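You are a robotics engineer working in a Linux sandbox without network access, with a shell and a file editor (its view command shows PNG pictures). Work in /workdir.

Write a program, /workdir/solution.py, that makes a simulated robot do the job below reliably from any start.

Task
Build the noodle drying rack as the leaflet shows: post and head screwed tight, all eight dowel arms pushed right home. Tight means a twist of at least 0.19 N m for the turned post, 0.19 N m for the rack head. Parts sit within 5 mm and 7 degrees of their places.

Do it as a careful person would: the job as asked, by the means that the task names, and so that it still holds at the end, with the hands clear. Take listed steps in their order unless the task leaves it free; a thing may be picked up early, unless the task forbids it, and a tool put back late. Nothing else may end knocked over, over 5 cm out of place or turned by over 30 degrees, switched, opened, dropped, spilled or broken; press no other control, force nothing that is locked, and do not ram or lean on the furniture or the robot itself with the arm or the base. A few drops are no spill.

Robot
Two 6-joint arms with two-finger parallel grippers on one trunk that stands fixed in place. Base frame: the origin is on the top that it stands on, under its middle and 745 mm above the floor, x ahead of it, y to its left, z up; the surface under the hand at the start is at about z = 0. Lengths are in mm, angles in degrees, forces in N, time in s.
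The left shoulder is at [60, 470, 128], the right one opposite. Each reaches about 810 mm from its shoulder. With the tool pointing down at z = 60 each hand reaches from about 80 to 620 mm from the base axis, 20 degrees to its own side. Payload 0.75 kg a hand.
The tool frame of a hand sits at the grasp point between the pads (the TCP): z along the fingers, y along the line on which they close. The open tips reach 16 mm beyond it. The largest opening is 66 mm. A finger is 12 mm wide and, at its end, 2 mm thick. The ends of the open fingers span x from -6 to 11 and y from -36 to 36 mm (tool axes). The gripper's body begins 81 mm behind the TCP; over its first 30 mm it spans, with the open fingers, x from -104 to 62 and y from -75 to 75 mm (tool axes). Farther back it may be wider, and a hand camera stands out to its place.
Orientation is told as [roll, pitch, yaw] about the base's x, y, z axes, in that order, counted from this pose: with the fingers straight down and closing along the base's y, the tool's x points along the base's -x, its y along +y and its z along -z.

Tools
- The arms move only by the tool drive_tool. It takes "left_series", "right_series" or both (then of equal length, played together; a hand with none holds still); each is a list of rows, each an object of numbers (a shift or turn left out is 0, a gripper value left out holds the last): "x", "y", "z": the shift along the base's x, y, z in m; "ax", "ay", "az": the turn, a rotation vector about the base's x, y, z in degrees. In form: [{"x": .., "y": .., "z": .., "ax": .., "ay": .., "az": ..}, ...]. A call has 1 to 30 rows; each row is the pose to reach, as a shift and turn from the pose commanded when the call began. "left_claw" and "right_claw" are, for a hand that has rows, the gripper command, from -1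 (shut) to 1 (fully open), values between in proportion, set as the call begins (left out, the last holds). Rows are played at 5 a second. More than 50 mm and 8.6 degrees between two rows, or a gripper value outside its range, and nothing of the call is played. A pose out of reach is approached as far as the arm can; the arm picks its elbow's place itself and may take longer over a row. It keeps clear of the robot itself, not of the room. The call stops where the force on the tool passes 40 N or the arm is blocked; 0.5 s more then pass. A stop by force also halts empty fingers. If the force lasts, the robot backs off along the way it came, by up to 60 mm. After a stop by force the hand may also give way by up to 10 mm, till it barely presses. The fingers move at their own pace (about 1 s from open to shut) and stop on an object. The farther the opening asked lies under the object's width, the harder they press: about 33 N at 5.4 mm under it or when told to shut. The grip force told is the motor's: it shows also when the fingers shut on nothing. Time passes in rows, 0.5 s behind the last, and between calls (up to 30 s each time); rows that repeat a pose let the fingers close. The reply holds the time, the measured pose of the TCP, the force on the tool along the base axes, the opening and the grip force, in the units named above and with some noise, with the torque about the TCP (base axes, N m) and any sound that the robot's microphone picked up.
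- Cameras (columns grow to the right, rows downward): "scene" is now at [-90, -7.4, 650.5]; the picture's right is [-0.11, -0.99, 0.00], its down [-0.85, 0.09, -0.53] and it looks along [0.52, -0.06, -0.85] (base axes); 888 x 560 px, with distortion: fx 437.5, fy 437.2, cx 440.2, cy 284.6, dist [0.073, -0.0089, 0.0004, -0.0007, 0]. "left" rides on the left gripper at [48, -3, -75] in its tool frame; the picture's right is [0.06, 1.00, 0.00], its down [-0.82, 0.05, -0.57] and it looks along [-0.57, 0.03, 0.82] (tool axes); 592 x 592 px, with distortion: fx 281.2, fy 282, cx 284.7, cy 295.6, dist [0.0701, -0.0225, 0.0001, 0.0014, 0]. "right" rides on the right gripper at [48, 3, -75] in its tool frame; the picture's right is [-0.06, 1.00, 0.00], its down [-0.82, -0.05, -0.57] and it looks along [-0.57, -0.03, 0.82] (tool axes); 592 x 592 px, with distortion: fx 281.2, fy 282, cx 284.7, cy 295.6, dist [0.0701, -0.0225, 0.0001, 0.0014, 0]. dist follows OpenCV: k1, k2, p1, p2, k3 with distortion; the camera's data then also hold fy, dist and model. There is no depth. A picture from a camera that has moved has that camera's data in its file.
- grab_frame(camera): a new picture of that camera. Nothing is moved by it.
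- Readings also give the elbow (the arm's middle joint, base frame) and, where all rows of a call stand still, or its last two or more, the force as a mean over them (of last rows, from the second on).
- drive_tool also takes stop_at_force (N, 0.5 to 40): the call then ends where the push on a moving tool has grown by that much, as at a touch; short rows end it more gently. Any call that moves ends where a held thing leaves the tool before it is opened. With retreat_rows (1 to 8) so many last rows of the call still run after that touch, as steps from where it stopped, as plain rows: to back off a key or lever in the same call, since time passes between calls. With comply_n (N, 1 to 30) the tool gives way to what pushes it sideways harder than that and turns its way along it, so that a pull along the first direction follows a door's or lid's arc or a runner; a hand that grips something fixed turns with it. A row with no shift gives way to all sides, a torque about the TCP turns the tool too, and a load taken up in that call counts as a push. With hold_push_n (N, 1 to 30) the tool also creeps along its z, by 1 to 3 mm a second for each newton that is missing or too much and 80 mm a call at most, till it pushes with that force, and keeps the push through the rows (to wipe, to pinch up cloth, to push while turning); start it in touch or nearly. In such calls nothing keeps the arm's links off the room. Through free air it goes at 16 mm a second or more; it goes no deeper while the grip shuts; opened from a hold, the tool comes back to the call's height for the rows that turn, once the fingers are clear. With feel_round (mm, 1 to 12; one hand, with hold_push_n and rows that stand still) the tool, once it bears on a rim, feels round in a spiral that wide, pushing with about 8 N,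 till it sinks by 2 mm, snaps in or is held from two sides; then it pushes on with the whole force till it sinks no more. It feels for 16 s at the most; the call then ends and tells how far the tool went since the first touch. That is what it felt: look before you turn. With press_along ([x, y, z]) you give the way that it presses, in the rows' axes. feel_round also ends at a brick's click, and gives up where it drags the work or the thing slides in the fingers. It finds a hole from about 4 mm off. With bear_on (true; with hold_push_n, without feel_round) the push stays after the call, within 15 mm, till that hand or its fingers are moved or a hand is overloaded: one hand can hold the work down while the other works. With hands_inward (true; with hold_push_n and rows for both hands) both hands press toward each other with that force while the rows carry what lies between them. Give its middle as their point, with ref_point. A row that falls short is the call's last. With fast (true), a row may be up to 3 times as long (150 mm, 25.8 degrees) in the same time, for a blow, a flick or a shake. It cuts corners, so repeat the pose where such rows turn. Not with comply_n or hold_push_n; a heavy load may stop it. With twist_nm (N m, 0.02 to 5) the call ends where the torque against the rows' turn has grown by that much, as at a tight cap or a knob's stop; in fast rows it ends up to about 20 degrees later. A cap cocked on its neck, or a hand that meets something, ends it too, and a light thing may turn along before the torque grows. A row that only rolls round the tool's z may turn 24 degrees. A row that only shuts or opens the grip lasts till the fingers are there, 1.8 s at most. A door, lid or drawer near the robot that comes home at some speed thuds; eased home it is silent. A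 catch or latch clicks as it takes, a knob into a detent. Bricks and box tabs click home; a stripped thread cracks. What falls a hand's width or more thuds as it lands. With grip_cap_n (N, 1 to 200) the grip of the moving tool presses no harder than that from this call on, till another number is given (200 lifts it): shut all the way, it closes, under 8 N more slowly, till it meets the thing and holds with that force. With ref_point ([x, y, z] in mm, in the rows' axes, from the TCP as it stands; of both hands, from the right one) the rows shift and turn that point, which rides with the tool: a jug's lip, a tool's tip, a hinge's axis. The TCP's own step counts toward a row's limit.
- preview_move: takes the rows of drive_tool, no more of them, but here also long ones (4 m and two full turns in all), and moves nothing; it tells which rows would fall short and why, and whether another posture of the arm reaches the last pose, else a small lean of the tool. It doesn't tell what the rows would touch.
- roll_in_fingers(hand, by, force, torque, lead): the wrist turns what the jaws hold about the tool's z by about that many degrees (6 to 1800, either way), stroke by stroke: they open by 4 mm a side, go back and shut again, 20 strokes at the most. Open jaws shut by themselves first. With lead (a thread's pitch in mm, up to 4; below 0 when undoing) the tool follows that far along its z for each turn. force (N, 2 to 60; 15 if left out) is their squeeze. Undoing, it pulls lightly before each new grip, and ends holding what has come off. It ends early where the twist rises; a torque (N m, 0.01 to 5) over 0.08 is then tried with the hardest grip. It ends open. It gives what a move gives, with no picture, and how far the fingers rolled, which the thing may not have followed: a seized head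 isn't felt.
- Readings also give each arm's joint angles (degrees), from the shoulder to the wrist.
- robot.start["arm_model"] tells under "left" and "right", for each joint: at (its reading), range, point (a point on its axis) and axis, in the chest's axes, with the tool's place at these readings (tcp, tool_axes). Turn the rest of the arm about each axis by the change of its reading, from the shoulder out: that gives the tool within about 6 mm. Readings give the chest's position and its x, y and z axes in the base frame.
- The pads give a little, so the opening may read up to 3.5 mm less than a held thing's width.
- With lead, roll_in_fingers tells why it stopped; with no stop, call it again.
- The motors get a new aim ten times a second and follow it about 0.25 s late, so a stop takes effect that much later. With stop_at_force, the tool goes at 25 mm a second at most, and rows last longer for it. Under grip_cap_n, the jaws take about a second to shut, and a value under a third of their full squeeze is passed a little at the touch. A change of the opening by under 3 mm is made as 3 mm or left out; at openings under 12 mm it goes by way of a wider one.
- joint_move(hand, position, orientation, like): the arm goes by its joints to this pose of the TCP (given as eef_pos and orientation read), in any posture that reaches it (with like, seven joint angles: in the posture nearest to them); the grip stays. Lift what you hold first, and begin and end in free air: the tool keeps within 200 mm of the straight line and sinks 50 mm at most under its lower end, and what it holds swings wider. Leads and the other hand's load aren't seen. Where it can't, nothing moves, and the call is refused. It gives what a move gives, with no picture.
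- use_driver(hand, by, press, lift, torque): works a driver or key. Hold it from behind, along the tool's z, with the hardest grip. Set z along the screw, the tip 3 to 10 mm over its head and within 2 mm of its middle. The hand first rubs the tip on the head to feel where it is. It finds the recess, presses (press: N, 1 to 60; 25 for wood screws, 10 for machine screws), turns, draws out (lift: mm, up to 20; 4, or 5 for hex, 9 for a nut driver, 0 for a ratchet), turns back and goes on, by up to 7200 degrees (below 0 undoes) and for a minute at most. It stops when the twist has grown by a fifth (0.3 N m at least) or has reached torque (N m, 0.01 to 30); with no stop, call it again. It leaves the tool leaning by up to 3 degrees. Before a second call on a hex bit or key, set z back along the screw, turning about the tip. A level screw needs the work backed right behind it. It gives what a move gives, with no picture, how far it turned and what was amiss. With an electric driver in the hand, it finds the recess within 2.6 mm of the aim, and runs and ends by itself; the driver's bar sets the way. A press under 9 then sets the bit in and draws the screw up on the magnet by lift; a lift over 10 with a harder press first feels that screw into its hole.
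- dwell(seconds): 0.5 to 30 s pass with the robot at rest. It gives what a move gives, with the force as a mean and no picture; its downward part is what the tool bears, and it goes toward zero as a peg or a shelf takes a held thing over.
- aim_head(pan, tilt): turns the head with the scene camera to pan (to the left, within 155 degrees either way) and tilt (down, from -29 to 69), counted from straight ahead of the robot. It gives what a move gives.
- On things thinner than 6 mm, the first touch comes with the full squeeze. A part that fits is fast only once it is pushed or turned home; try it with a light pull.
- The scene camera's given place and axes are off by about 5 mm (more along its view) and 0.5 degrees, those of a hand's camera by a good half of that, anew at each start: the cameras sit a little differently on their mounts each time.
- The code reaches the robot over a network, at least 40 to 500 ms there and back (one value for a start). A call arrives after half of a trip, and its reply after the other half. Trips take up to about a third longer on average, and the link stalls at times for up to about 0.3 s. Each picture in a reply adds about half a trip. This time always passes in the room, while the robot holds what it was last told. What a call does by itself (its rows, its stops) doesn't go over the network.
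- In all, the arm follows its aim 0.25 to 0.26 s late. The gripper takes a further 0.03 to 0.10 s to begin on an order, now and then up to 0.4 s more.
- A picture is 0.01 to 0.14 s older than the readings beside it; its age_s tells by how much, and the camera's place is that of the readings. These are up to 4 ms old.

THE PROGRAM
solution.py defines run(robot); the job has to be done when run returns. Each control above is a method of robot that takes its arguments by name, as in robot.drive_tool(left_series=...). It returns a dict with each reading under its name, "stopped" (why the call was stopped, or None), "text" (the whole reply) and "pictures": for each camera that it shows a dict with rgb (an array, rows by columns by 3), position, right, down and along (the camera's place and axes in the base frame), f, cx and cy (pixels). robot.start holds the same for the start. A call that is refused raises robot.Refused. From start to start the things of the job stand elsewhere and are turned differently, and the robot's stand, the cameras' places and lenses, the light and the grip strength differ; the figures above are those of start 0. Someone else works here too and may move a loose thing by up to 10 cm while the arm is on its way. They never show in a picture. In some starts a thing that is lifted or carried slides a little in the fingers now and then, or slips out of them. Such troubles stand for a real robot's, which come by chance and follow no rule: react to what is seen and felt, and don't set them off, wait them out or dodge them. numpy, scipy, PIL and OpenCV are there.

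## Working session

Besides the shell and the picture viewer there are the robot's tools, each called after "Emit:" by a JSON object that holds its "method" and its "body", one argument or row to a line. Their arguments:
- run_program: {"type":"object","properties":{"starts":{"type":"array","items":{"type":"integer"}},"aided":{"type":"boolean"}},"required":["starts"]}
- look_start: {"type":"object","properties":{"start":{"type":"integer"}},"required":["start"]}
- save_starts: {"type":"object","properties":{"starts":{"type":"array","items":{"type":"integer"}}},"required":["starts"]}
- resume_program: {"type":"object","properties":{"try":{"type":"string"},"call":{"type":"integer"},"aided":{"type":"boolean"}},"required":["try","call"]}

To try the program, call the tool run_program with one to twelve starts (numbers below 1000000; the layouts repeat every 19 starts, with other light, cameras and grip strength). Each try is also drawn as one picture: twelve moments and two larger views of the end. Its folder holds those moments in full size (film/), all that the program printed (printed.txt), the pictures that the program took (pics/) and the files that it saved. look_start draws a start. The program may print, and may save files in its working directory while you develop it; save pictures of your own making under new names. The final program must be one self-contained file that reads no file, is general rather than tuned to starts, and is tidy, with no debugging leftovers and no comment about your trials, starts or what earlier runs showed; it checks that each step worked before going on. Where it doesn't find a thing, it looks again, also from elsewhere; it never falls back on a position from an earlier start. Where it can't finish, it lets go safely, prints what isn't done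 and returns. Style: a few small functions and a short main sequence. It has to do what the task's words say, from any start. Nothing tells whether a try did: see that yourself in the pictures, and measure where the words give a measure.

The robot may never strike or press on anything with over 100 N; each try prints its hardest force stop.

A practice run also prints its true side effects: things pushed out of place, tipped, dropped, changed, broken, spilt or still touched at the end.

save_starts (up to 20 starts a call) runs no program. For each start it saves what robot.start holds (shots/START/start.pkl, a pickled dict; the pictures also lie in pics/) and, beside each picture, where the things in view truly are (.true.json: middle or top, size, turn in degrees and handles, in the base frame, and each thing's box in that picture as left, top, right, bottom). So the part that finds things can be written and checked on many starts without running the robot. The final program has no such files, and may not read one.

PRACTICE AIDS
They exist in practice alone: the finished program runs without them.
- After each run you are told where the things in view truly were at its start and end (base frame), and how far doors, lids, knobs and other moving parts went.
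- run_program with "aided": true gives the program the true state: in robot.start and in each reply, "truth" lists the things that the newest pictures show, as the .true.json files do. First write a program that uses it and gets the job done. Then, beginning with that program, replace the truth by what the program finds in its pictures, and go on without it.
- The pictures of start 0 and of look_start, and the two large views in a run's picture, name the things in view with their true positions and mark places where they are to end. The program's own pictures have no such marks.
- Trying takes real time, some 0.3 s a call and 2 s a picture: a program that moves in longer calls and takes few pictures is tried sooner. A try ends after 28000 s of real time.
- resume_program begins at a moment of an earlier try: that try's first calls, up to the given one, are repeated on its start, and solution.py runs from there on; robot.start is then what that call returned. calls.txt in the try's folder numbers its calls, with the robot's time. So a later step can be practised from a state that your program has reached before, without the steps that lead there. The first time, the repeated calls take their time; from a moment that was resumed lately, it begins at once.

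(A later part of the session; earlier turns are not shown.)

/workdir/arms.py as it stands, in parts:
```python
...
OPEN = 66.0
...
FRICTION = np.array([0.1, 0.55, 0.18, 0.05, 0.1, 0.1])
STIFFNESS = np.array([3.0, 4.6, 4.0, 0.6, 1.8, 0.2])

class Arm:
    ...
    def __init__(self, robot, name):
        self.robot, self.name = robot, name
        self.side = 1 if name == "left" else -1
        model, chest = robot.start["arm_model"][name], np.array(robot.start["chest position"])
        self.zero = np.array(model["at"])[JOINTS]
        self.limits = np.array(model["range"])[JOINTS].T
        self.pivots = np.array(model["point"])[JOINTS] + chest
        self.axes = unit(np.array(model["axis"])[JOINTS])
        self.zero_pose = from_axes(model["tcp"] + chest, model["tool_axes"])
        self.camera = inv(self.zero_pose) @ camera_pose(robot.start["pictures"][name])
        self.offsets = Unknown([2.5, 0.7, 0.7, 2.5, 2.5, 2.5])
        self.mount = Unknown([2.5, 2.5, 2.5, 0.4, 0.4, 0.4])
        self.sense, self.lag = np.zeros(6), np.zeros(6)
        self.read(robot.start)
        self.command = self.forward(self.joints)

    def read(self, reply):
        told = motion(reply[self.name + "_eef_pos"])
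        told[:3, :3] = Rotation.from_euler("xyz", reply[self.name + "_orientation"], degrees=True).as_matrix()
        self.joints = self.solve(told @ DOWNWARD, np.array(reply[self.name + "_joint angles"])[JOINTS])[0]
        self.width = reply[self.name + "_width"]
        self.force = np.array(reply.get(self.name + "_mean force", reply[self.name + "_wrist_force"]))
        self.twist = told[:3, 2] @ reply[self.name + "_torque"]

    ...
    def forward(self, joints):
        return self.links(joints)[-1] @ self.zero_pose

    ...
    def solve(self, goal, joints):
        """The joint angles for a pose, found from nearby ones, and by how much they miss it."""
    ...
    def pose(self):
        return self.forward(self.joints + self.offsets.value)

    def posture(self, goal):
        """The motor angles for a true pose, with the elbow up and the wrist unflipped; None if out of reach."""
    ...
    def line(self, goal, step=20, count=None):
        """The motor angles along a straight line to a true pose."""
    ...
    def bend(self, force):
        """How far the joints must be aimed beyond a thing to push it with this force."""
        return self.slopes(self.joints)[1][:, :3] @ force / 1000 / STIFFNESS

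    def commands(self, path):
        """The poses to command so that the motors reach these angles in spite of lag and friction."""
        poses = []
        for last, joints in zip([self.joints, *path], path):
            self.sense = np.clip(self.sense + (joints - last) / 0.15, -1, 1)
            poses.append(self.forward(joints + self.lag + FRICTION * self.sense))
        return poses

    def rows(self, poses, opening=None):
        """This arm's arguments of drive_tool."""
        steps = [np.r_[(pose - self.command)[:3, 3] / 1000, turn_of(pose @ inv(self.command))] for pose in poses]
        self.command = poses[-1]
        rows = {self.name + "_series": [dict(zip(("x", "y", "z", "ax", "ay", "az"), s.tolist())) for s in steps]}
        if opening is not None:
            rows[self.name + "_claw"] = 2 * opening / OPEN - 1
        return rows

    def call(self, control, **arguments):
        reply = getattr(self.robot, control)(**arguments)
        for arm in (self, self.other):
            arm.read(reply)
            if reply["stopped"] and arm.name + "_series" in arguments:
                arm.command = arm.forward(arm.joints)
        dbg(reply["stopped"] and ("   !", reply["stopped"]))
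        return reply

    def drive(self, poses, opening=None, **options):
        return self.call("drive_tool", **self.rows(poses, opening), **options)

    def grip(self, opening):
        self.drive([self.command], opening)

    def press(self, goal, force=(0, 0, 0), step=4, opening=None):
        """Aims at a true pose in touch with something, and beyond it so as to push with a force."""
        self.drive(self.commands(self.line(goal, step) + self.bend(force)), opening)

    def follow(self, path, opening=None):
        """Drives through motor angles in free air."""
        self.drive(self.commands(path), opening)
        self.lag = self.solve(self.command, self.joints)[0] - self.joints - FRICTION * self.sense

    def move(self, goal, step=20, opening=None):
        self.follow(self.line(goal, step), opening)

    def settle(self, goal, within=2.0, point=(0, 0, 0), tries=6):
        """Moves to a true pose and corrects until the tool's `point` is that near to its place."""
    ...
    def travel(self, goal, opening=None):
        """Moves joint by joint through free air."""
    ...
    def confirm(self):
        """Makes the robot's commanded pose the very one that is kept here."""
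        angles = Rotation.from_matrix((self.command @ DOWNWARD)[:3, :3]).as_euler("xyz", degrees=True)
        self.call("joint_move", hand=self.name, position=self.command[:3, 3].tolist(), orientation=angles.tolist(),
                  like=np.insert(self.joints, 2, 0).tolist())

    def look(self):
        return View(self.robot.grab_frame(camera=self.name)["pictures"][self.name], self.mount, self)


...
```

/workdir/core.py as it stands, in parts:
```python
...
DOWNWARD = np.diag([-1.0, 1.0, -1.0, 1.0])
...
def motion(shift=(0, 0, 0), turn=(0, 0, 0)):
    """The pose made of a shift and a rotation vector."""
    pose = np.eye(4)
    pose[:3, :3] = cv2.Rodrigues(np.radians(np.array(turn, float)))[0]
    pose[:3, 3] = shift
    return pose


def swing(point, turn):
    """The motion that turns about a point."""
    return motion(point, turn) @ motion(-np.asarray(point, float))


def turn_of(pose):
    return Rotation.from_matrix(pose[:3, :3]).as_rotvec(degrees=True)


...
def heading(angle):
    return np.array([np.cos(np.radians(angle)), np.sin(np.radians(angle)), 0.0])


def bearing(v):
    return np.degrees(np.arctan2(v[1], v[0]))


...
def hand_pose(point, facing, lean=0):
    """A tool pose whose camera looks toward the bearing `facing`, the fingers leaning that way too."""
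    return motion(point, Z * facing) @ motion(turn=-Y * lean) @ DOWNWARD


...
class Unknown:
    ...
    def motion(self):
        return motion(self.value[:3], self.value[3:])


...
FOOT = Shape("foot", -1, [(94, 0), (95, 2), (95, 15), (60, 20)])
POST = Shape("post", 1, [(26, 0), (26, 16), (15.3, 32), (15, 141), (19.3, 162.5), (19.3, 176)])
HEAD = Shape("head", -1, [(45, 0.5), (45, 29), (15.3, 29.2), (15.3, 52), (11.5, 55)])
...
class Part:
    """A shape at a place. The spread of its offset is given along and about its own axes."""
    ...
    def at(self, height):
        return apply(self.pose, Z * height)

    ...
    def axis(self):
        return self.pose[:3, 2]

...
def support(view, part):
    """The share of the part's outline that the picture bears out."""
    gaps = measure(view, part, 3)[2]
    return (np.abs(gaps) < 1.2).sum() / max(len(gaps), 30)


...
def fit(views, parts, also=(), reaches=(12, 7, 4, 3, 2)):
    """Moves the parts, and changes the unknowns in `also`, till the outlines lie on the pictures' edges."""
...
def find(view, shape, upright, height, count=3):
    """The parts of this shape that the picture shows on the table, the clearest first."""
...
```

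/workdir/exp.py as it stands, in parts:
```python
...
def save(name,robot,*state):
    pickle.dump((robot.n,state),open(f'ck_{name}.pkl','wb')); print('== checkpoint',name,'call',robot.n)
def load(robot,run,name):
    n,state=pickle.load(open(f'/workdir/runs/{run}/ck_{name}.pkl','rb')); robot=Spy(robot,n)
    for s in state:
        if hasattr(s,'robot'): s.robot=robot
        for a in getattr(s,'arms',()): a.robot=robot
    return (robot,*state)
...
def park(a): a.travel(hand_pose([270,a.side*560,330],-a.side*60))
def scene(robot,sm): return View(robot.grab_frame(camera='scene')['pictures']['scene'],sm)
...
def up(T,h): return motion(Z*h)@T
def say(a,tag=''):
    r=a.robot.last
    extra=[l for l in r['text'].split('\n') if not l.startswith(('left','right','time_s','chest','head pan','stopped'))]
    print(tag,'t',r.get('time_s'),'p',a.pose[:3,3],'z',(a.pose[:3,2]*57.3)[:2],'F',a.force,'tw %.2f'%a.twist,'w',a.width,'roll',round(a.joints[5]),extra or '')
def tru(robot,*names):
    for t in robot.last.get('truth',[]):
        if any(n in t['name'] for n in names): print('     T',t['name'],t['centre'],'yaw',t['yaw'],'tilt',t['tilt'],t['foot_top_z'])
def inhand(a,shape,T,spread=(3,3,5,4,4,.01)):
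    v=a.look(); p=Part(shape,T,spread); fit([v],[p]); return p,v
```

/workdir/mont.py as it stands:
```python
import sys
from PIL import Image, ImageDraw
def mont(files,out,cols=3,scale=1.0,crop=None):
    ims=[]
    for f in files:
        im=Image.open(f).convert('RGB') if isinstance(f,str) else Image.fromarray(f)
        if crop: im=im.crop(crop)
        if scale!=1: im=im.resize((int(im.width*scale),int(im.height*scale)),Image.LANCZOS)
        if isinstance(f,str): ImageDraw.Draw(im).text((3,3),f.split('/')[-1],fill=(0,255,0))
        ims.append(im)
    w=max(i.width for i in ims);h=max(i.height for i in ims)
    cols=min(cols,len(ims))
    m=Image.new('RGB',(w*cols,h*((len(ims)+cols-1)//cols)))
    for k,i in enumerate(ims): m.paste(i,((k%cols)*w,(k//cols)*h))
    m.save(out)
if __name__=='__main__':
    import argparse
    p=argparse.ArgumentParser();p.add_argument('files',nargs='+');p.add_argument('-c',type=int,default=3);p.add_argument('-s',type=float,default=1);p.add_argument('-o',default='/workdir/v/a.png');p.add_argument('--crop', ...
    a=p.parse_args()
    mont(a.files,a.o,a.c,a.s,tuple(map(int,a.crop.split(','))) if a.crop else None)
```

```bash
cd /workdir && python3 - <<'EOF'
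s=open('arms.py').read()
s=s.replace("STIFFNESS = np.array([3.0, 4.6, 4.0, 0.6, 1.8, 0.2])","STIFFNESS = np.array([0.75, 4.6, 4.0, 0.5, 1.5, 0.18])")
s=s.replace('''    def grip(self, opening):''','''    def roll(self, start, by, step, opening=None, **options):
        """Goes to a commanded pose, lets the fingers move and then rolls about the tool's axis."""
        count = int(np.ceil(abs(by) / step))
        self.drive([start], opening)
        turns = np.linspace(0, by, count + 1)[1:, None] * start[:3, 2]
        self.command = motion(turn=turns[-1]) @ start
        self.command[:3, 3] = start[:3, 3]
        options[self.name + "_series"] = [dict(zip(("ax", "ay", "az"), turn.tolist())) for turn in turns]
        return self.call("drive_tool", **options)

    def grip(self, opening):''')
open('arms.py','w').write(s)
EOF
cat > solution.py <<'EOF'
import sys; sys.path.insert(0,'/workdir')
from exp import *
def run(robot):
    robot,L,R,sm,parts,foot,held=load(robot,'012_start0','seat'); a=L
    a.grip(60); a.move(up(a.pose,45)); park(a)
    a=R; head=parts[1]
    sv=scene(robot,sm); foot=find(sv,FOOT,1,12,1)[0]; print(foot.at(0))
    a.travel(hand_pose(foot.at(290)-Y*70,90,10)); v=a.look(); post=Part(POST,motion(foot.at(26)),[10,10,2,.2,.2,.01]); fit([v],[foot,post]); print(foot.at(0),post.at(0),support(v,foot),support(v,post)); a.grip(66); tru(robot,'post')
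    g=hand_pose(head.at(47),90); a.travel(up(g,200)); a.move(up(g,60)); v=a.look(); fit([v],[head]); print(head.at(0),support(v,head))
    g=hand_pose(head.at(47),90); a.settle(up(g,30),2); a.settle(g,1.5); a.grip(0); say(a,'grip'); tru(robot,'head')
    held=inv(a.pose)@head.pose; print(held[:3,3])
    a.settle(up(a.pose,250),10); p,v=inhand(a,HEAD,a.pose@held,(2,2,1,1,1,.01)); print(p.offset.value,support(v,p)); held=inv(v.tool)@p.pose; print(held[:3,3])
    g=motion(post.at(189),Z*(205-90))@inv(held); print(a.posture(g),a.posture(up(g,20)))
    a.travel(up(g,18)); a.confirm(); a.settle(up(g,6),1.5,held[:3,3]); v=a.look(); fit([v],[foot]); print(foot.at(0),support(v,foot)); a.grip(0); say(a,'above'); tru(robot,'post','head'); print((a.pose@held)[:3,3])
    a.press(up(g,-12)); say(a,'down'); tru(robot,'post','head'); print((a.pose@held)[:3,3])
    save('onstud',robot,L,R,sm,parts,foot,held)
    z0=a.pose[2,3]; face=205
    for k in range(10):
        a.grip(0)
        P=a.commands(a.line(hand_pose(a.pose[:3,3],face))[-1:]+a.bend(-Z*6))[-1]
        r=a.roll(P,270,18,twist_nm=0.12); say(a,'turn'); tru(robot,'post','foot','head')
        if r['stopped']: break
        g=hand_pose([*a.pose[:2,3],z0-.94*(k+1)],face-270)
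        P=a.commands(a.line(g)[-1:])[-1]
        a.drive([P]); a.roll(P,-270,23,44); say(a,'back')
    a.grip(44); a.move(hand_pose([*a.pose[:2,3],z0-.94*(k+1)],bearing(-a.pose[:3,0])+40)); a.grip(0)
    P=a.commands(a.line(a.pose)[-1:]+a.bend(-Z*10))[-1]; a.drive([P]); say(a,'push')
    for t in range(4,50,4):
        a.drive([P@motion(turn=Z*t)]); say(a,str(t)); tru(robot,'post','foot','head')
        if a.twist>.4: break
    a.press(a.pose); a.grip(55); a.move(up(a.pose,25)); a.move(hand_pose(a.pose[:3,3]+[0,-120,20],bearing(-a.pose[:3,0])))
    a.travel(hand_pose(foot.at(260)-Y*150,90,30)); a.look(); a.travel(hand_pose(foot.at(240)-Y*130,90,30)); a.look();  a.travel(hand_pose(foot.at(240)-Y*130,90,10)); a.look(); a.travel(hand_pose(foot.at(215)-Y*130,90,55)); a.look(); a.grip(66); tru(robot,'post','foot','head')
    park(a); scene(robot,sm)
    save('headon',robot,L,R,sm,parts,foot)
EOF
```

```text
(no output)
```

Emit:
{"method": "resume_program", "body": {
  "try": "012_start0",
  "call": 115,
  "aided": true
}}

```text
start 0: the program crashed; ended at 303 s after 19 calls; force stops 0; side effects: nr hub is still touched; picture: runs/014_start0/film.png
truly, at the start (base frame, mm): noodle rack foot middle [260.0, 13.0, 20.0], turned 165.0 degrees; dowel arm middle [190.0, 326.0, 20.0], turned 6.0 degrees; dowel arm middle [195.0, 283.0, 20.0], turned 6.0 degrees; dowel arm middle [200.0, 241.0, 20.0], turned 6.0 degrees; dowel arm middle [205.0, 196.0, 20.0], turned 6.0 degrees; dowel arm middle [168.0, -180.0, 20.0], turned 1.0 degrees; dowel arm middle [169.0, -223.0, 20.0], turned 1.0 degrees; dowel arm middle [170.0, -266.0, 20.0], turned 1.0 degrees; dowel arm middle [171.0, -309.0, 20.0], turned 1.0 degrees; turned post middle [453.0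, 318.0, 23.0], turned 85.0 degrees; rack head middle [327.0, -314.0, 28.0], turned -118.0 degrees; rack leaflet middle [524.0, -404.0, 133.0], turned -90.0 degrees; dowel rest middle [170.0, -246.0, 10.0], turned -89.0 degrees; dowel rest middle [198.0, 261.0, 10.0], turned -84.0 degrees
truly, at the end (base frame, mm): noodle rack foot middle [218.0, -1.0, 20.0], turned -146.0 degrees; dowel arm middle [190.0, 326.0, 20.0], turned 6.0 degrees; dowel arm middle [195.0, 283.0, 20.0], turned 6.0 degrees; dowel arm middle [200.0, 241.0, 20.0], turned 6.0 degrees; dowel arm middle [205.0, 196.0, 20.0], turned 6.0 degrees; dowel arm middle [168.0, -180.0, 20.0], turned 1.0 degrees; dowel arm middle [169.0, -223.0, 20.0], turned 1.0 degrees; dowel arm middle [170.0, -266.0, 20.0], turned 1.0 degrees; dowel arm middle [171.0, -309.0, 20.0], turned 1.0 degrees; turned post middle [218.0, -1.0, 121.0], turned -149.0 degrees; rack head middle [213.0, 6.0, 247.0], turned -4.0 degrees; dowel rest middle [170.0, -246.0, 10.0], turned -89.0 degrees; dowel rest middle [198.0, 261.0, 10.0], turned -84.0 degrees; fine semolina bag middle [565.0, 520.0, 85.0], turned -80.0 degrees
[219.9  -1.2   0. ]
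[218.7  -2.7  -0.1] [218.9  -2.8  26.7] 0.7965260545905707 0.7483870967741936
     T turned post [218.0, -1.0, 121.0] yaw -149.0 tilt 0 [26.0, 215.0]
[ 328.8 -315.4    0.4] 0.7958579881656804
  settle right 1 [-1.6  0.  -0. ]
  settle right 1 [-0.5  0.4  1.2]
grip t 293.9 p [ 329.6 -315.2   48.6] z [0.4 0.1] F [ 0.  -0.1  9. ] tw 0.01 w 31.0 roll -62 
     T rack head [326.0, -314.0, 28.0] yaw -119.0 tilt 0 [0.0, 55.0]
[ 0.3  1.1 48.2]
  settle right 1 [ 4.9  2.5 -6.6]
[-0.3  0.3  0.7  0.7 -0.1  0. ] 0.5225048923679061
[ 2.   1.5 47.8]
[  71.1   33.4   33.5    1.5  113.3 -135.1] None
Traceback (most recent call last):
  File "solution.py", line 14, in run
    a.travel(up(g,18)); a.confirm(); a.settle(up(g,6),1.5,held[:3,3]); v=a.look(); fit([v],[foot]); print(foot.at(0),support(v,foot)); a.grip(0); say(a,'above'); tru(robot,'post','head'); print((a.pose@held)[:3,3])
                                     ~~~~~~~~^^^^^^^^^^^^^^^^^^^^^^^^
  File "/workdir/arms.py", line 157, in settle
    self.move(goal if miss > 5 else between(self.pose, goal, 0.8))
    ~~~~~~~~~^^^^^^^^^^^^^^^^^^^^^^^^^^^^^^^^^^^^^^^^^^^^^^^^^^^^^
  File "/workdir/arms.py", line 149, in move
    self.follow(self.line(goal, step), opening)
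    ~~~~~~~~~~~^^^^^^^^^^^^^^^^^^^^^^^^^^^^^^^^
  File "/workdir/arms.py", line 145, in follow
    self.drive(self.commands(path), opening)
    ~~~~~~~~~~^^^^^^^^^^^^^^^^^^^^^^^^^^^^^^
  File "/workdir/arms.py", line 124, in drive
    return self.call("drive_tool", **self.rows(poses, opening), **options)
           ~~~~~~~~~^^^^^^^^^^^^^^^^^^^^^^^^^^^^^^^^^^^^^^^^^^^^^^^^^^^^^^
  File "/workdir/arms.py", line 115, in call
    reply = getattr(self.robot, control)(**arguments)
  File "/workdir/exp.py", line 9, in g
    s.n+=1; r=f(**a); s.last=r; return r
              ~^^^^^
Refused: row 1 steps farther than a row can; nothing moved
```

```bash
cd /workdir && cat runs/014_start0/printed.txt | cut -c1-200 | head -70; python3 mont.py $(ls runs/014_start0/pics/*.png | tail -10) -c 4 -s 0.7 --crop 0,0,660,592
```

```text
[219.9  -1.2   0. ]
[218.7  -2.7  -0.1] [218.9  -2.8  26.7] 0.7965260545905707 0.7483870967741936
     T turned post [218.0, -1.0, 121.0] yaw -149.0 tilt 0 [26.0, 215.0]
[ 328.8 -315.4    0.4] 0.7958579881656804
  settle right 1 [-1.6  0.  -0. ]
  settle right 1 [-0.5  0.4  1.2]
grip t 293.9 p [ 329.6 -315.2   48.6] z [0.4 0.1] F [ 0.  -0.1  9. ] tw 0.01 w 31.0 roll -62 
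     T rack head [326.0, -314.0, 28.0] yaw -119.0 tilt 0 [0.0, 55.0]
[ 0.3  1.1 48.2]
  settle right 1 [ 4.9  2.5 -6.6]
[-0.3  0.3  0.7  0.7 -0.1  0. ] 0.5225048923679061
[ 2.   1.5 47.8]
[  71.1   33.4   33.5    1.5  113.3 -135.1] None
Traceback (most recent call last):
  File "solution.py", line 14, in run
    a.travel(up(g,18)); a.confirm(); a.settle(up(g,6),1.5,held[:3,3]); v=a.look(); fit([v],[foot]); print(foot.at(0),support(v,foot)); a.grip(0); say(a,'above'); tru(robot,'post','head'); print((a.pos
                                     ~~~~~~~~^^^^^^^^^^^^^^^^^^^^^^^^
  File "/workdir/arms.py", line 157, in settle
    self.move(goal if miss > 5 else between(self.pose, goal, 0.8))
    ~~~~~~~~~^^^^^^^^^^^^^^^^^^^^^^^^^^^^^^^^^^^^^^^^^^^^^^^^^^^^^
  File "/workdir/arms.py", line 149, in move
    self.follow(self.line(goal, step), opening)
    ~~~~~~~~~~~^^^^^^^^^^^^^^^^^^^^^^^^^^^^^^^^
  File "/workdir/arms.py", line 145, in follow
    self.drive(self.commands(path), opening)
    ~~~~~~~~~~^^^^^^^^^^^^^^^^^^^^^^^^^^^^^^
  File "/workdir/arms.py", line 124, in drive
    return self.call("drive_tool", **self.rows(poses, opening), **options)
           ~~~~~~~~~^^^^^^^^^^^^^^^^^^^^^^^^^^^^^^^^^^^^^^^^^^^^^^^^^^^^^^
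  File "/workdir/arms.py", line 115, in call
    reply = getattr(self.robot, control)(**arguments)
  File "/workdir/exp.py", line 9, in g
    s.n+=1; r=f(**a); s.last=r; return r
              ~^^^^^
Refused: row 1 steps farther than a row can; nothing moved
```

```bash
cd /workdir && python3 - <<'EOF'
s=open('arms.py').read()
a=s.index("    def commands(self, path):"); b=s.index("    def move(self, goal")
s=s[:a]+'''    def commands(self, path):
        """The angles to command so that the motors reach those of the path in spite of lag and friction."""
        commands = []
        for last, joints in zip([self.joints, *path], path):
            self.sense = np.clip(self.sense + (joints - last) / 0.15, -1, 1)
            commands.append(joints + self.lag + FRICTION * self.sense)
        return commands

    def rows(self, commands, opening=None):
        """This arm's arguments of drive_tool."""
        start, self.command = self.forward(self.command), commands[-1]
        steps = [np.r_[(pose - start)[:3, 3] / 1000, turn_of(pose @ inv(start))] for pose in map(self.forward, commands)]
        rows = {self.name + "_series": [dict(zip(("x", "y", "z", "ax", "ay", "az"), s.tolist())) for s in steps]}
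        if opening is not None:
            rows[self.name + "_claw"] = 2 * opening / OPEN - 1
        return rows

    def call(self, control, **arguments):
        reply = getattr(self.robot, control)(**arguments)
        for arm in (self, self.other):
            arm.read(reply)
            if reply["stopped"] and arm.name + "_series" in arguments:
                arm.command = arm.joints + arm.lag
        dbg(reply["stopped"] and ("   !", reply["stopped"]))
        return reply

    def drive(self, commands, opening=None, **options):
        return self.call("drive_tool", **self.rows(commands, opening), **options)

    def roll(self, by, step, **options):
        """Turns the last joint alone, clockwise as seen from behind the hand."""
        axis = self.forward(self.command)[:3, 2]
        turns = np.linspace(0, by, int(np.ceil(abs(by) / step)) + 1)[1:, None] * axis
        self.command = self.command + np.eye(6)[5] * by * np.sign(self.axes[5] @ self.zero_pose[:3, 2])
        options[self.name + "_series"] = [dict(zip(("ax", "ay", "az"), turn.tolist())) for turn in turns]
        return self.call("drive_tool", **options)

    def grip(self, opening):
        self.drive([self.command], opening)

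    def press(self, goal, force=(0, 0, 0), step=4):
        """Aims at a true pose in touch with something, and beyond it so as to push with a force."""
        self.drive(self.commands(self.line(goal, step) + self.bend(force)))

    def follow(self, path, opening=None):
        """Drives through motor angles in free air."""
        self.drive(self.commands(path), opening)
        self.lag = self.command - self.joints - FRICTION * self.sense

'''+s[b:]
s=s.replace("self.command = self.forward(self.joints)\n","self.command = self.joints\n")
a=s.index("        angles = Rotation.from_matrix((self.command"); b=s.index("    def look(self)")
s=s[:a]+'''        pose = self.forward(self.command)
        angles = Rotation.from_matrix((pose @ DOWNWARD)[:3, :3]).as_euler("xyz", degrees=True)
        self.call("joint_move", hand=self.name, position=pose[:3, 3].tolist(), orientation=angles.tolist(),
                  like=np.insert(self.joints, 2, 0).tolist())

'''+s[b:]
open('arms.py','w').write(s)
s=open('solution.py').read()
s=s.replace("; a=L\n    a.grip(60)","; a=L\n    for b in(L,R): b.command=b.solve(b.command,b.joints)[0]\n    a.grip(60)")
s=s.replace("a.travel(up(g,18)); a.confirm(); a.settle(up(g,6),1.5,held[:3,3]);","a.confirm(); a.travel(swing(post.at(189),heading(71-90)*12)@up(g,22)); say(a,'near'); print(a.joints,a.lag); a.settle(up(g,5),1.5,held[:3,3]); print(a.joints,a.lag);")
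s=s.replace('''        P=a.commands(a.line(hand_pose(a.pose[:3,3],face))[-1:]+a.bend(-Z*6))[-1]
        r=a.roll(P,270,18,twist_nm=0.12)''','''        a.press(hand_pose(a.pose[:3,3],face),-Z*6)
        r=a.roll(270,18,twist_nm=0.12)''')
s=s.replace('''        P=a.commands(a.line(g)[-1:])[-1]
        a.drive([P]); a.roll(P,-270,23,44); say''','''        a.press(g); a.grip(44); a.roll(-270,23); say''')
s=s.replace("P=a.commands(a.line(a.pose)[-1:]+a.bend(-Z*10))[-1]; a.drive([P]);","a.press(a.pose,-Z*10);").replace("a.drive([P@motion(turn=Z*t)])","a.roll(4,4)")
open('solution.py','w').write(s)
EOF
```

```text
(no output)
```

Emit:
{"method": "resume_program", "body": {
  "try": "012_start0",
  "call": 115,
  "aided": true
}}

```text
start 0: the program ran to its end; ended at 412 s after 88 calls; force stops 0; side effects: none; picture: runs/015_start0/film.png
truly, at the start (base frame, mm): noodle rack foot middle [260.0, 13.0, 20.0], turned 165.0 degrees; dowel arm middle [190.0, 326.0, 20.0], turned 6.0 degrees; dowel arm middle [195.0, 283.0, 20.0], turned 6.0 degrees; dowel arm middle [200.0, 241.0, 20.0], turned 6.0 degrees; dowel arm middle [205.0, 196.0, 20.0], turned 6.0 degrees; dowel arm middle [168.0, -180.0, 20.0], turned 1.0 degrees; dowel arm middle [169.0, -223.0, 20.0], turned 1.0 degrees; dowel arm middle [170.0, -266.0, 20.0], turned 1.0 degrees; dowel arm middle [171.0, -309.0, 20.0], turned 1.0 degrees; turned post middle [453.0, 318.0, 23.0], turned 85.0 degrees; rack head middle [327.0, -314.0, 28.0], turned -118.0 degrees; rack leaflet middle [524.0, -404.0, 133.0], turned -90.0 degrees; dowel rest middle [170.0, -246.0, 10.0], turned -89.0 degrees; dowel rest middle [198.0, 261.0, 10.0], turned -84.0 degrees
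truly, at the end (base frame, mm): noodle rack foot middle [216.0, -4.0, 20.0], turned -147.0 degrees; dowel arm middle [190.0, 326.0, 20.0], turned 6.0 degrees; dowel arm middle [195.0, 283.0, 20.0], turned 6.0 degrees; dowel arm middle [200.0, 241.0, 20.0], turned 6.0 degrees; dowel arm middle [205.0, 196.0, 20.0], turned 6.0 degrees; dowel arm middle [168.0, -180.0, 20.0], turned 1.0 degrees; dowel arm middle [169.0, -223.0, 20.0], turned 1.0 degrees; dowel arm middle [170.0, -266.0, 20.0], turned 1.0 degrees; dowel arm middle [171.0, -309.0, 20.0], turned 1.0 degrees; turned post middle [216.0, -4.0, 121.0], turned -151.0 degrees; rack head middle [216.0, -4.0, 229.0], turned 71.0 degrees; rack leaflet middle [524.0, -404.0, 133.0], turned -90.0 degrees; fine semolina bag middle [565.0, 520.0, 85.0], turned -80.0 degrees; dowel rest middle [198.0, 261.0, 10.0], turned -84.0 degrees
 [201.0, 256.0]
push t 386.3 p [219.4  -6.3 252.6] z [-0.2 -0.6] F [-2.1 -6.   8.1] tw 0.06 w 31.0 roll -68 
4 t 387.1 p [219.4  -6.3 252.5] z [-0.3 -0.9] F [ -4.2 -14.8   0.2] tw 0.39 w 31.2 roll -67 
     T noodle rack foot [216.0, -4.0, 20.0] yaw -147.0 tilt 0 [0.0, 40.0]
     T turned post [216.0, -4.0, 121.0] yaw -147.0 tilt 0 [26.0, 215.0]
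     T rack head [216.0, -4.0, 229.0] yaw 78.0 tilt 0 [201.0, 256.0]
8 t 388.0 p [219.3  -6.1 251.8] z [-0.3 -0.8] F [ 4.1 10.1 18.2] tw 0.22 w 31.0 roll -62 
     T noodle rack foot [216.0, -4.0, 20.0] yaw -147.0 tilt 0 [0.0, 40.0]
     T turned post [216.0, -4.0, 121.0] yaw -147.0 tilt 0 [26.0, 215.0]
     T rack head [216.0, -4.0, 229.0] yaw 78.0 tilt 0 [201.0, 256.0]
12 t 388.9 p [219.5  -6.4 251.5] z [-0.4 -0.9] F [ 2.3  7.  16.3] tw 0.16 w 30.5 roll -57 
     T noodle rack foot [216.0, -4.0, 20.0] yaw -147.0 tilt 0 [0.0, 40.0]
     T turned post [216.0, -4.0, 121.0] yaw -147.0 tilt 0 [26.0, 215.0]
     T rack head [216.0, -4.0, 229.0] yaw 78.0 tilt 0 [201.0, 256.0]
16 t 389.7 p [219.4  -6.2 251.1] z [-0.4 -0.9] F [ 3.5  9.1 18.5] tw 0.27 w 30.5 roll -54 
     T noodle rack foot [216.0, -4.0, 20.0] yaw -147.0 tilt 0 [0.0, 40.0]
     T turned post [216.0, -4.0, 121.0] yaw -147.0 tilt 0 [26.0, 215.0]
     T rack head [216.0, -4.0, 229.0] yaw 78.0 tilt 0 [201.0, 256.0]
20 t 390.5 p [219.3  -6.3 251. ] z [-0.3 -0.9] F [ -4.8 -13.9  -0.6] tw 0.38 w 30.2 roll -51 
     T noodle rack foot [216.0, -4.0, 20.0] yaw -147.0 tilt 0 [0.0, 40.0]
     T turned post [216.0, -4.0, 121.0] yaw -148.0 tilt 0 [26.0, 215.0]
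     T rack head [216.0, -4.0, 229.0] yaw 75.0 tilt 0 [201.0, 256.0]
24 t 391.4 p [219.2  -6.2 251. ] z [-0.3 -0.9] F [ 3.1  5.  13.7] tw 0.36 w 30.2 roll -47 
     T noodle rack foot [216.0, -4.0, 20.0] yaw -147.0 tilt 0 [0.0, 40.0]
     T turned post [216.0, -4.0, 121.0] yaw -150.0 tilt 0 [26.0, 215.0]
     T rack head [216.0, -4.0, 229.0] yaw 71.0 tilt 0 [201.0, 256.0]
28 t 392.3 p [219.   -6.1 250.8] z [-0.2 -0.9] F [ 0.6 -1.7  8.1] tw 0.57 w 30.5 roll -44 
     T noodle rack foot [216.0, -4.0, 20.0] yaw -147.0 tilt 0 [0.0, 40.0]
     T turned post [216.0, -4.0, 121.0] yaw -151.0 tilt 0 [26.0, 215.0]
     T rack head [216.0, -4.0, 229.0] yaw 70.0 tilt 0 [201.0, 256.0]
     T noodle rack foot [216.0, -4.0, 20.0] yaw -147.0 tilt 0 [0.0, 40.0]
     T turned post [216.0, -4.0, 121.0] yaw -151.0 tilt 0 [26.0, 215.0]
     T rack head [216.0, -4.0, 229.0] yaw 71.0 tilt 0 [201.0, 256.0]
== checkpoint headon call 203
```

```bash
cd /workdir && cat runs/015_start0/printed.txt | cut -c1-200 | head -70; python3 mont.py $(ls runs/015_start0/pics/*.png | tail -9) -c 3 -s 0.85 --crop 0,0,660,592
```

```text
[219.9  -1.2   0. ]
[218.8  -2.7  -0.2] [218.9  -2.8  26.9] 0.7727272727272727 0.7516339869281046
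     T turned post [218.0, -1.0, 121.0] yaw -149.0 tilt 0 [26.0, 215.0]
[ 328.8 -315.4    0.5] 0.7667638483965015
  settle right 1 [-0.9 -0.5 -0. ]
  settle right 1 [-0.8  0.2  1.2]
grip t 293.7 p [ 328.7 -315.6   48.6] z [0.2 0.1] F [-0.6 -1.1  8.1] tw -0.04 w 31.0 roll -62 
     T rack head [326.0, -314.0, 28.0] yaw -118.0 tilt 0 [0.0, 55.0]
[-0.1  0.1 48.1]
  settle right 1 [ 4.6  2.7 -6.3]
[-1.   0.2  0.7  0.6 -0.1  0. ] 0.510934393638171
[ 1.5  1.4 47.7]
[  71.1   33.7   33.     1.4  113.6 -135.2] None
near t 302.4 p [211.2 -13.5 278.1] z [ 5.1 11. ] F [ -4.4 -12.7  -9.8] tw -0.05 w 31.0 roll -134 
[  71.8   17.9   57.1    0.3   93.6 -134.4] [-0.2 -1.3 -0.3 -0.  -0.1 -0.3]
  settle right 2 [1.  0.1 0.3]
[  71.    35.    29.6    1.4  115.7 -135.1] [ 0.  -1.2 -0.3  0.1  0.1 -0. ]
[219.7  -2.2   0.1] 0.4413145539906103
above t 305.5 p [217.9  -2.4 268.8] z [0.5 0.3] F [ -3.9 -11.7  -7.7] tw 0.01 w 31.0 roll -135 
     T turned post [218.0, -1.0, 121.0] yaw -149.0 tilt 0 [26.0, 215.0]
     T rack head [216.0, 0.0, 248.0] yaw -4.0 tilt 1 [220.0, 276.0]
[220.2  -2.7 221. ]
down t 307.2 p [216.6  -4.3 263.5] z [1.1 2.1] F [ 6.4 16.4 15.9] tw 0.06 w 31.0 roll -135 
     T turned post [218.0, -1.0, 121.0] yaw -149.0 tilt 0 [26.0, 215.0]
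     T rack head [215.0, -1.0, 243.0] yaw -3.0 tilt 2 [213.0, 273.0]
[219.4  -3.1 215.8]
== checkpoint onstud call 138
turn t 312.7 p [220.   -4.4 256.9] z [-0.2 -1. ] F [ -3.4 -11.9  -8.9] tw 0.03 w 31.0 roll 134 
     T noodle rack foot [217.0, -2.0, 20.0] yaw -146.0 tilt 0 [0.0, 40.0]
     T turned post [217.0, -2.0, 121.0] yaw -150.0 tilt 0 [26.0, 215.0]
     T rack head [217.0, -2.0, 236.0] yaw 87.0 tilt 1 [207.0, 265.0]
back t 317.9 p [220.2  -4.6 263.1] z [0.  0.2] F [ 5.4 11.8  3.8] tw 0.03 w 43.9 roll -136 
turn t 324.0 p [218.6  -3.2 262. ] z [-0.3  0.1] F [ 4.6 14.2 17.2] tw 0.05 w 31.0 roll 134 
     T noodle rack foot [216.0, -2.0, 20.0] yaw -146.0 tilt 0 [0.0, 40.0]
     T turned post [216.0, -2.0, 121.0] yaw -150.0 tilt 0 [26.0, 215.0]
     T rack head [216.0, -2.0, 233.0] yaw 178.0 tilt 0 [205.0, 261.0]
back t 328.9 p [218.8  -2.9 257. ] z [-0.1 -0.5] F [ 4.4 11.9  4.7] tw 0.06 w 43.9 roll -135 
turn t 335.2 p [218.8  -3.7 255.4] z [-0.1 -0.2] F [ 5.9 17.4 14.9] tw 0.09 w 31.0 roll 134 
     T noodle rack foot [217.0, -2.0, 20.0] yaw -146.0 tilt 0 [0.0, 40.0]
     T turned post [216.0, -2.0, 121.0] yaw -150.0 tilt 0 [26.0, 215.0]
     T rack head [216.0, -2.0, 232.0] yaw -91.0 tilt 0 [205.0, 260.0]
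back t 340.5 p [219.3  -3.  254.8] z [-0.1 -0.7] F [ 1.3  0.9 -0.6] tw 0.03 w 43.9 roll -135 
turn t 347.2 p [218.5  -3.9 253.5] z [-0.4  0. ] F [ 5.7 17.4 13.1] tw 0.11 w 31.0 roll 133 
     T noodle rack foot [216.0, -2.0, 20.0] yaw -147.0 tilt 0 [0.0, 40.0]
     T turned post [216.0, -2.0, 121.0] yaw -150.0 tilt 0 [26.0, 215.0]
     T rack head [216.0, -2.0, 231.0] yaw 1.0 tilt 0 [204.0, 259.0]
back t 352.3 p [218.4  -2.6 254.4] z [-0.  -0.6] F [ 0.1  1.6 -2. ] tw -0.03 w 43.9 roll -135 
turn t 359.2 p [218.7  -4.4 253.2] z [-0.3 -0.1] F [ 4.4 11.8 10.8] tw 0.09 w 30.7 roll 134 
     T noodle rack foot [216.0, -3.0, 20.0] yaw -147.0 tilt 0 [0.0, 40.0]
     T turned post [216.0, -3.0, 121.0] yaw -151.0 tilt 0 [26.0, 215.0]
     T rack head [216.0, -3.0, 230.0] yaw 92.0 tilt 0 [203.0, 258.0]
back t 364.3 p [218.3  -3.4 253.8] z [-0.  -0.4] F [ 1.   2.  -1.1] tw -0.02 w 43.7 roll -135 
turn t 370.9 p [219.1  -5.  252.7] z [-0.4  0.1] F [ 4.7 13.6 15.5] tw 0.07 w 30.7 roll 133 
     T noodle rack foot [216.0, -3.0, 20.0] yaw -147.0 tilt 0 [0.0, 40.0]
     T turned post [216.0, -3.0, 121.0] yaw -151.0 tilt 0 [26.0, 215.0]
     T rack head [216.0, -3.0, 229.0] yaw -177.0 tilt 0 [202.0, 257.0]
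back t 376.2 p [218.4  -3.7 254.2] z [ 0.2 -0.2] F [-2.1 -6.6 -5.6] tw 0.02 w 43.7 roll -135 
   ! stopped in row 8 (right hand): the torque grew by the amount asked; the commanded pose is now the measured one
turn t 381.3 p [219.4  -4.9 253.2] z [-0.1 -1. ] F [1.4 6.2 4.3] tw -0.32 w 30.5 roll -23 
     T noodle rack foot [216.0, -3.0, 20.0] yaw -147.0 tilt 0 [0.0, 40.0]
     T turned post [216.0, -3.0, 121.0] yaw -147.0 tilt 0 [26.0, 215.0]
     T rack head [216.0, -3.0, 229.0] yaw 78.0 tilt 0 [201.0, 256.0]
push t 386.3 p [219.4  -6.3 252.6] z [-0.2 -0.6] F [-2.1 -6.   8.1] tw 0.06 w 31.0 roll -68 
4 t 387.1 p [219.4  -6.3 252.5] z [-0.3 -0.9] F [ -4.2 -14.8   0.2] tw 0.39 w 31.2 roll -67 
     T noodle rack foot [216.0, -4.0, 20.0] yaw -147.0 tilt 0 [0.0, 40.0]
     T turned post [216.0, -4.0, 121.0] yaw -147.0 tilt 0 [26.0, 215.0]
     T rack head [216.0, -4.0, 229.0] yaw 78.0 tilt 0 [201.0, 256.0]
8 t 388.0 p [219.3  -6.1 251.8] z [-0.3 -0.8] F [ 4.1 10.1 18.2] tw 0.22 w 31.0 roll -62 
     T noodle rack foot [216.0, -4.0, 20.0] yaw -147.0 tilt 0 [0.0, 40.0]
     T turned post [216.0, -4.0, 121.0] yaw -147.0 tilt 0 [26.0, 215.0]
```

View /workdir/v/a.png

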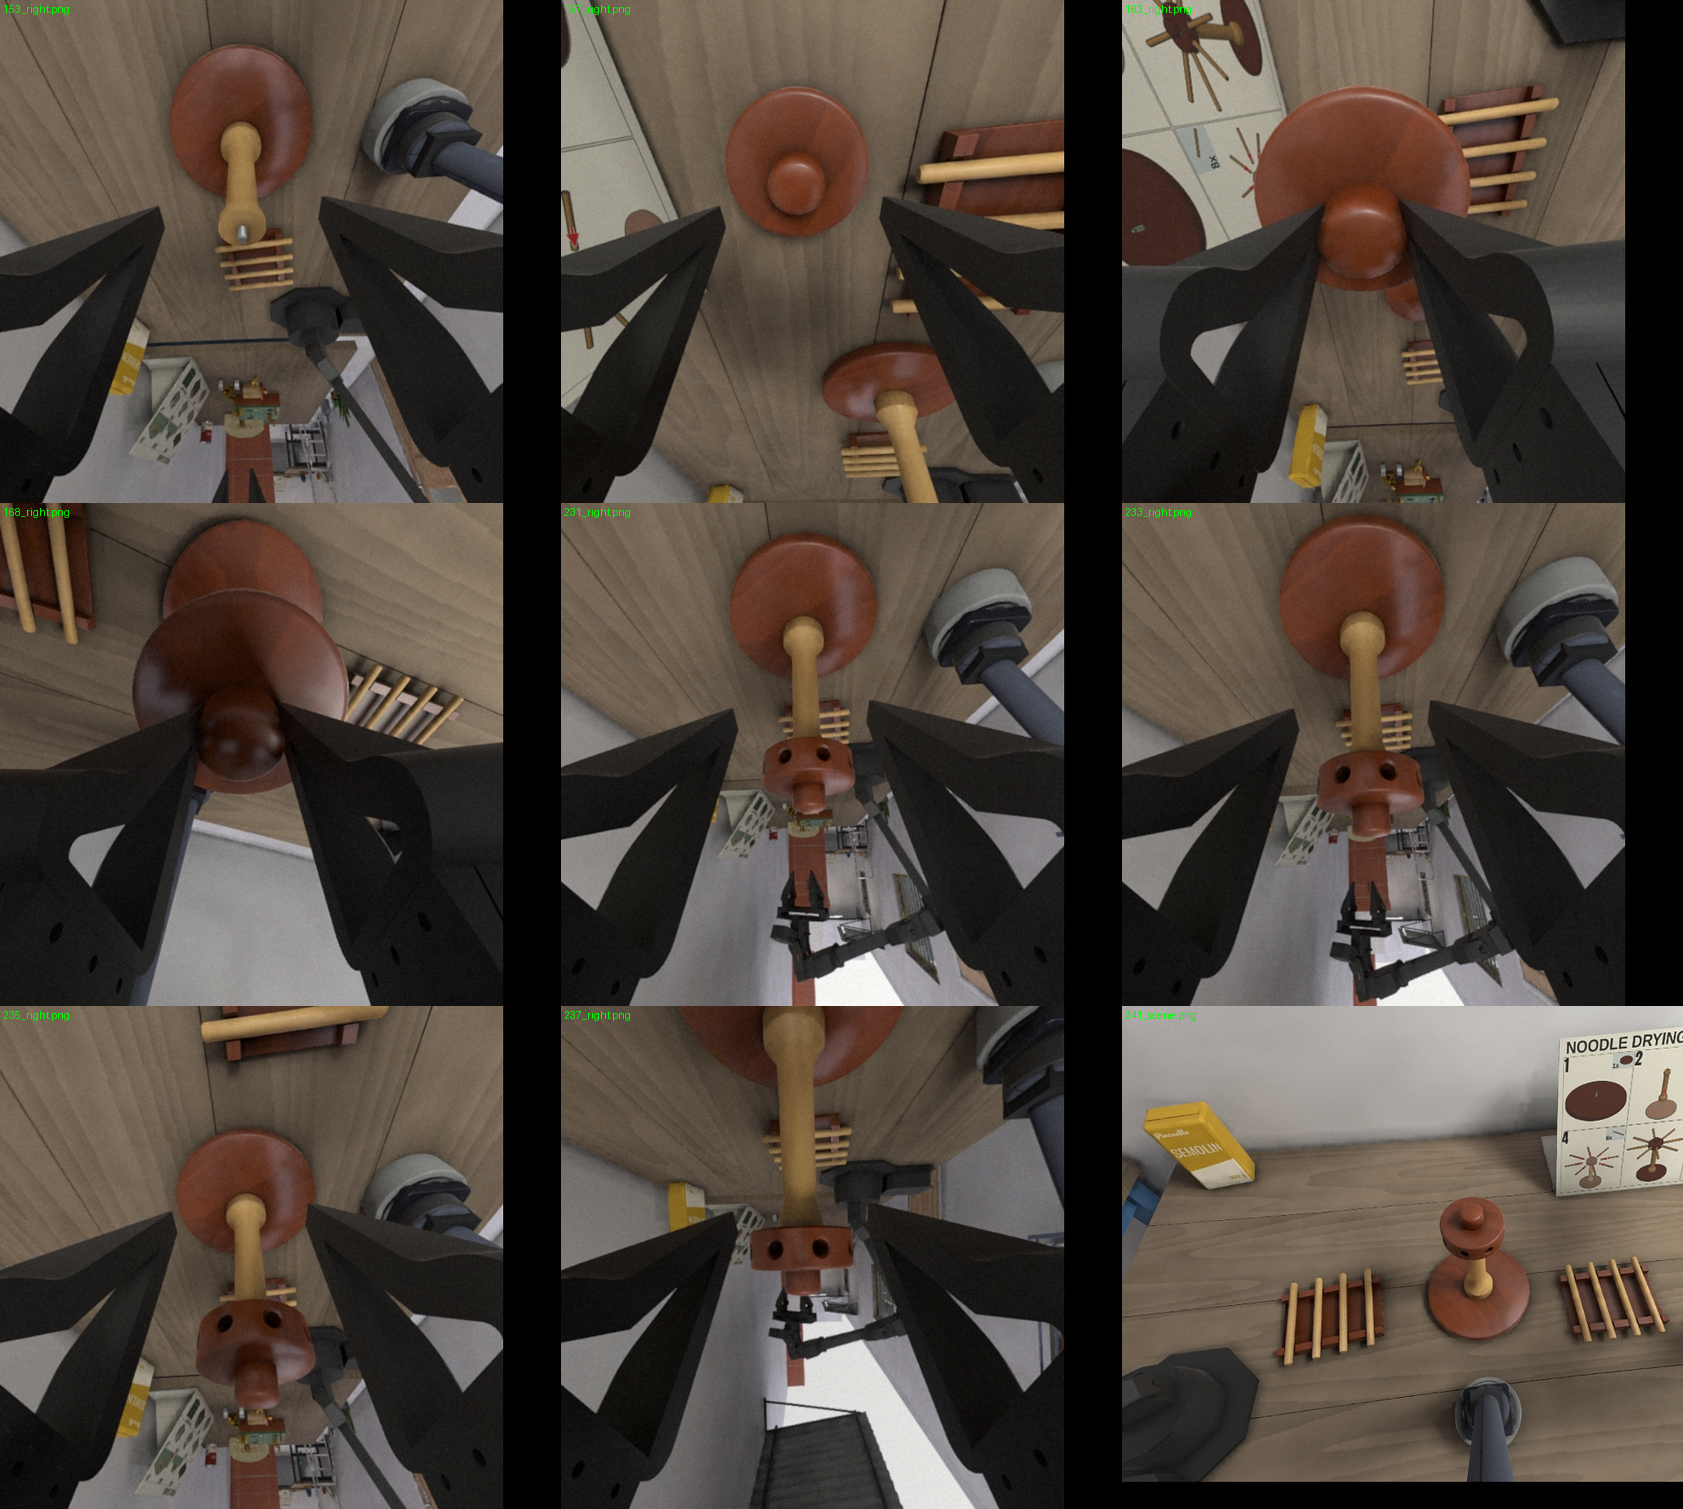

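```bash
cd /workdir && python3 - <<'EOF'
from PIL import Image
from mont import mont
import numpy as np
P='runs/015_start0/pics/'
ims=[]
for f,c in(('231_right.png',(220,255,370,375)),('233_right.png',(215,275,375,405)),('235_right.png',(215,335,390,485)),('237_right.png',(210,235,360,355))):
    im=Image.open(P+f).convert('RGB').crop(c); im=im.resize((im.width*5,im.height*5),Image.BICUBIC); a=(255*(np.array(im)/255)**.6).astype(np.uint8); ims.append(a)
mont(ims,'v/a.png',2)
EOF
```

```text
(no output)
```

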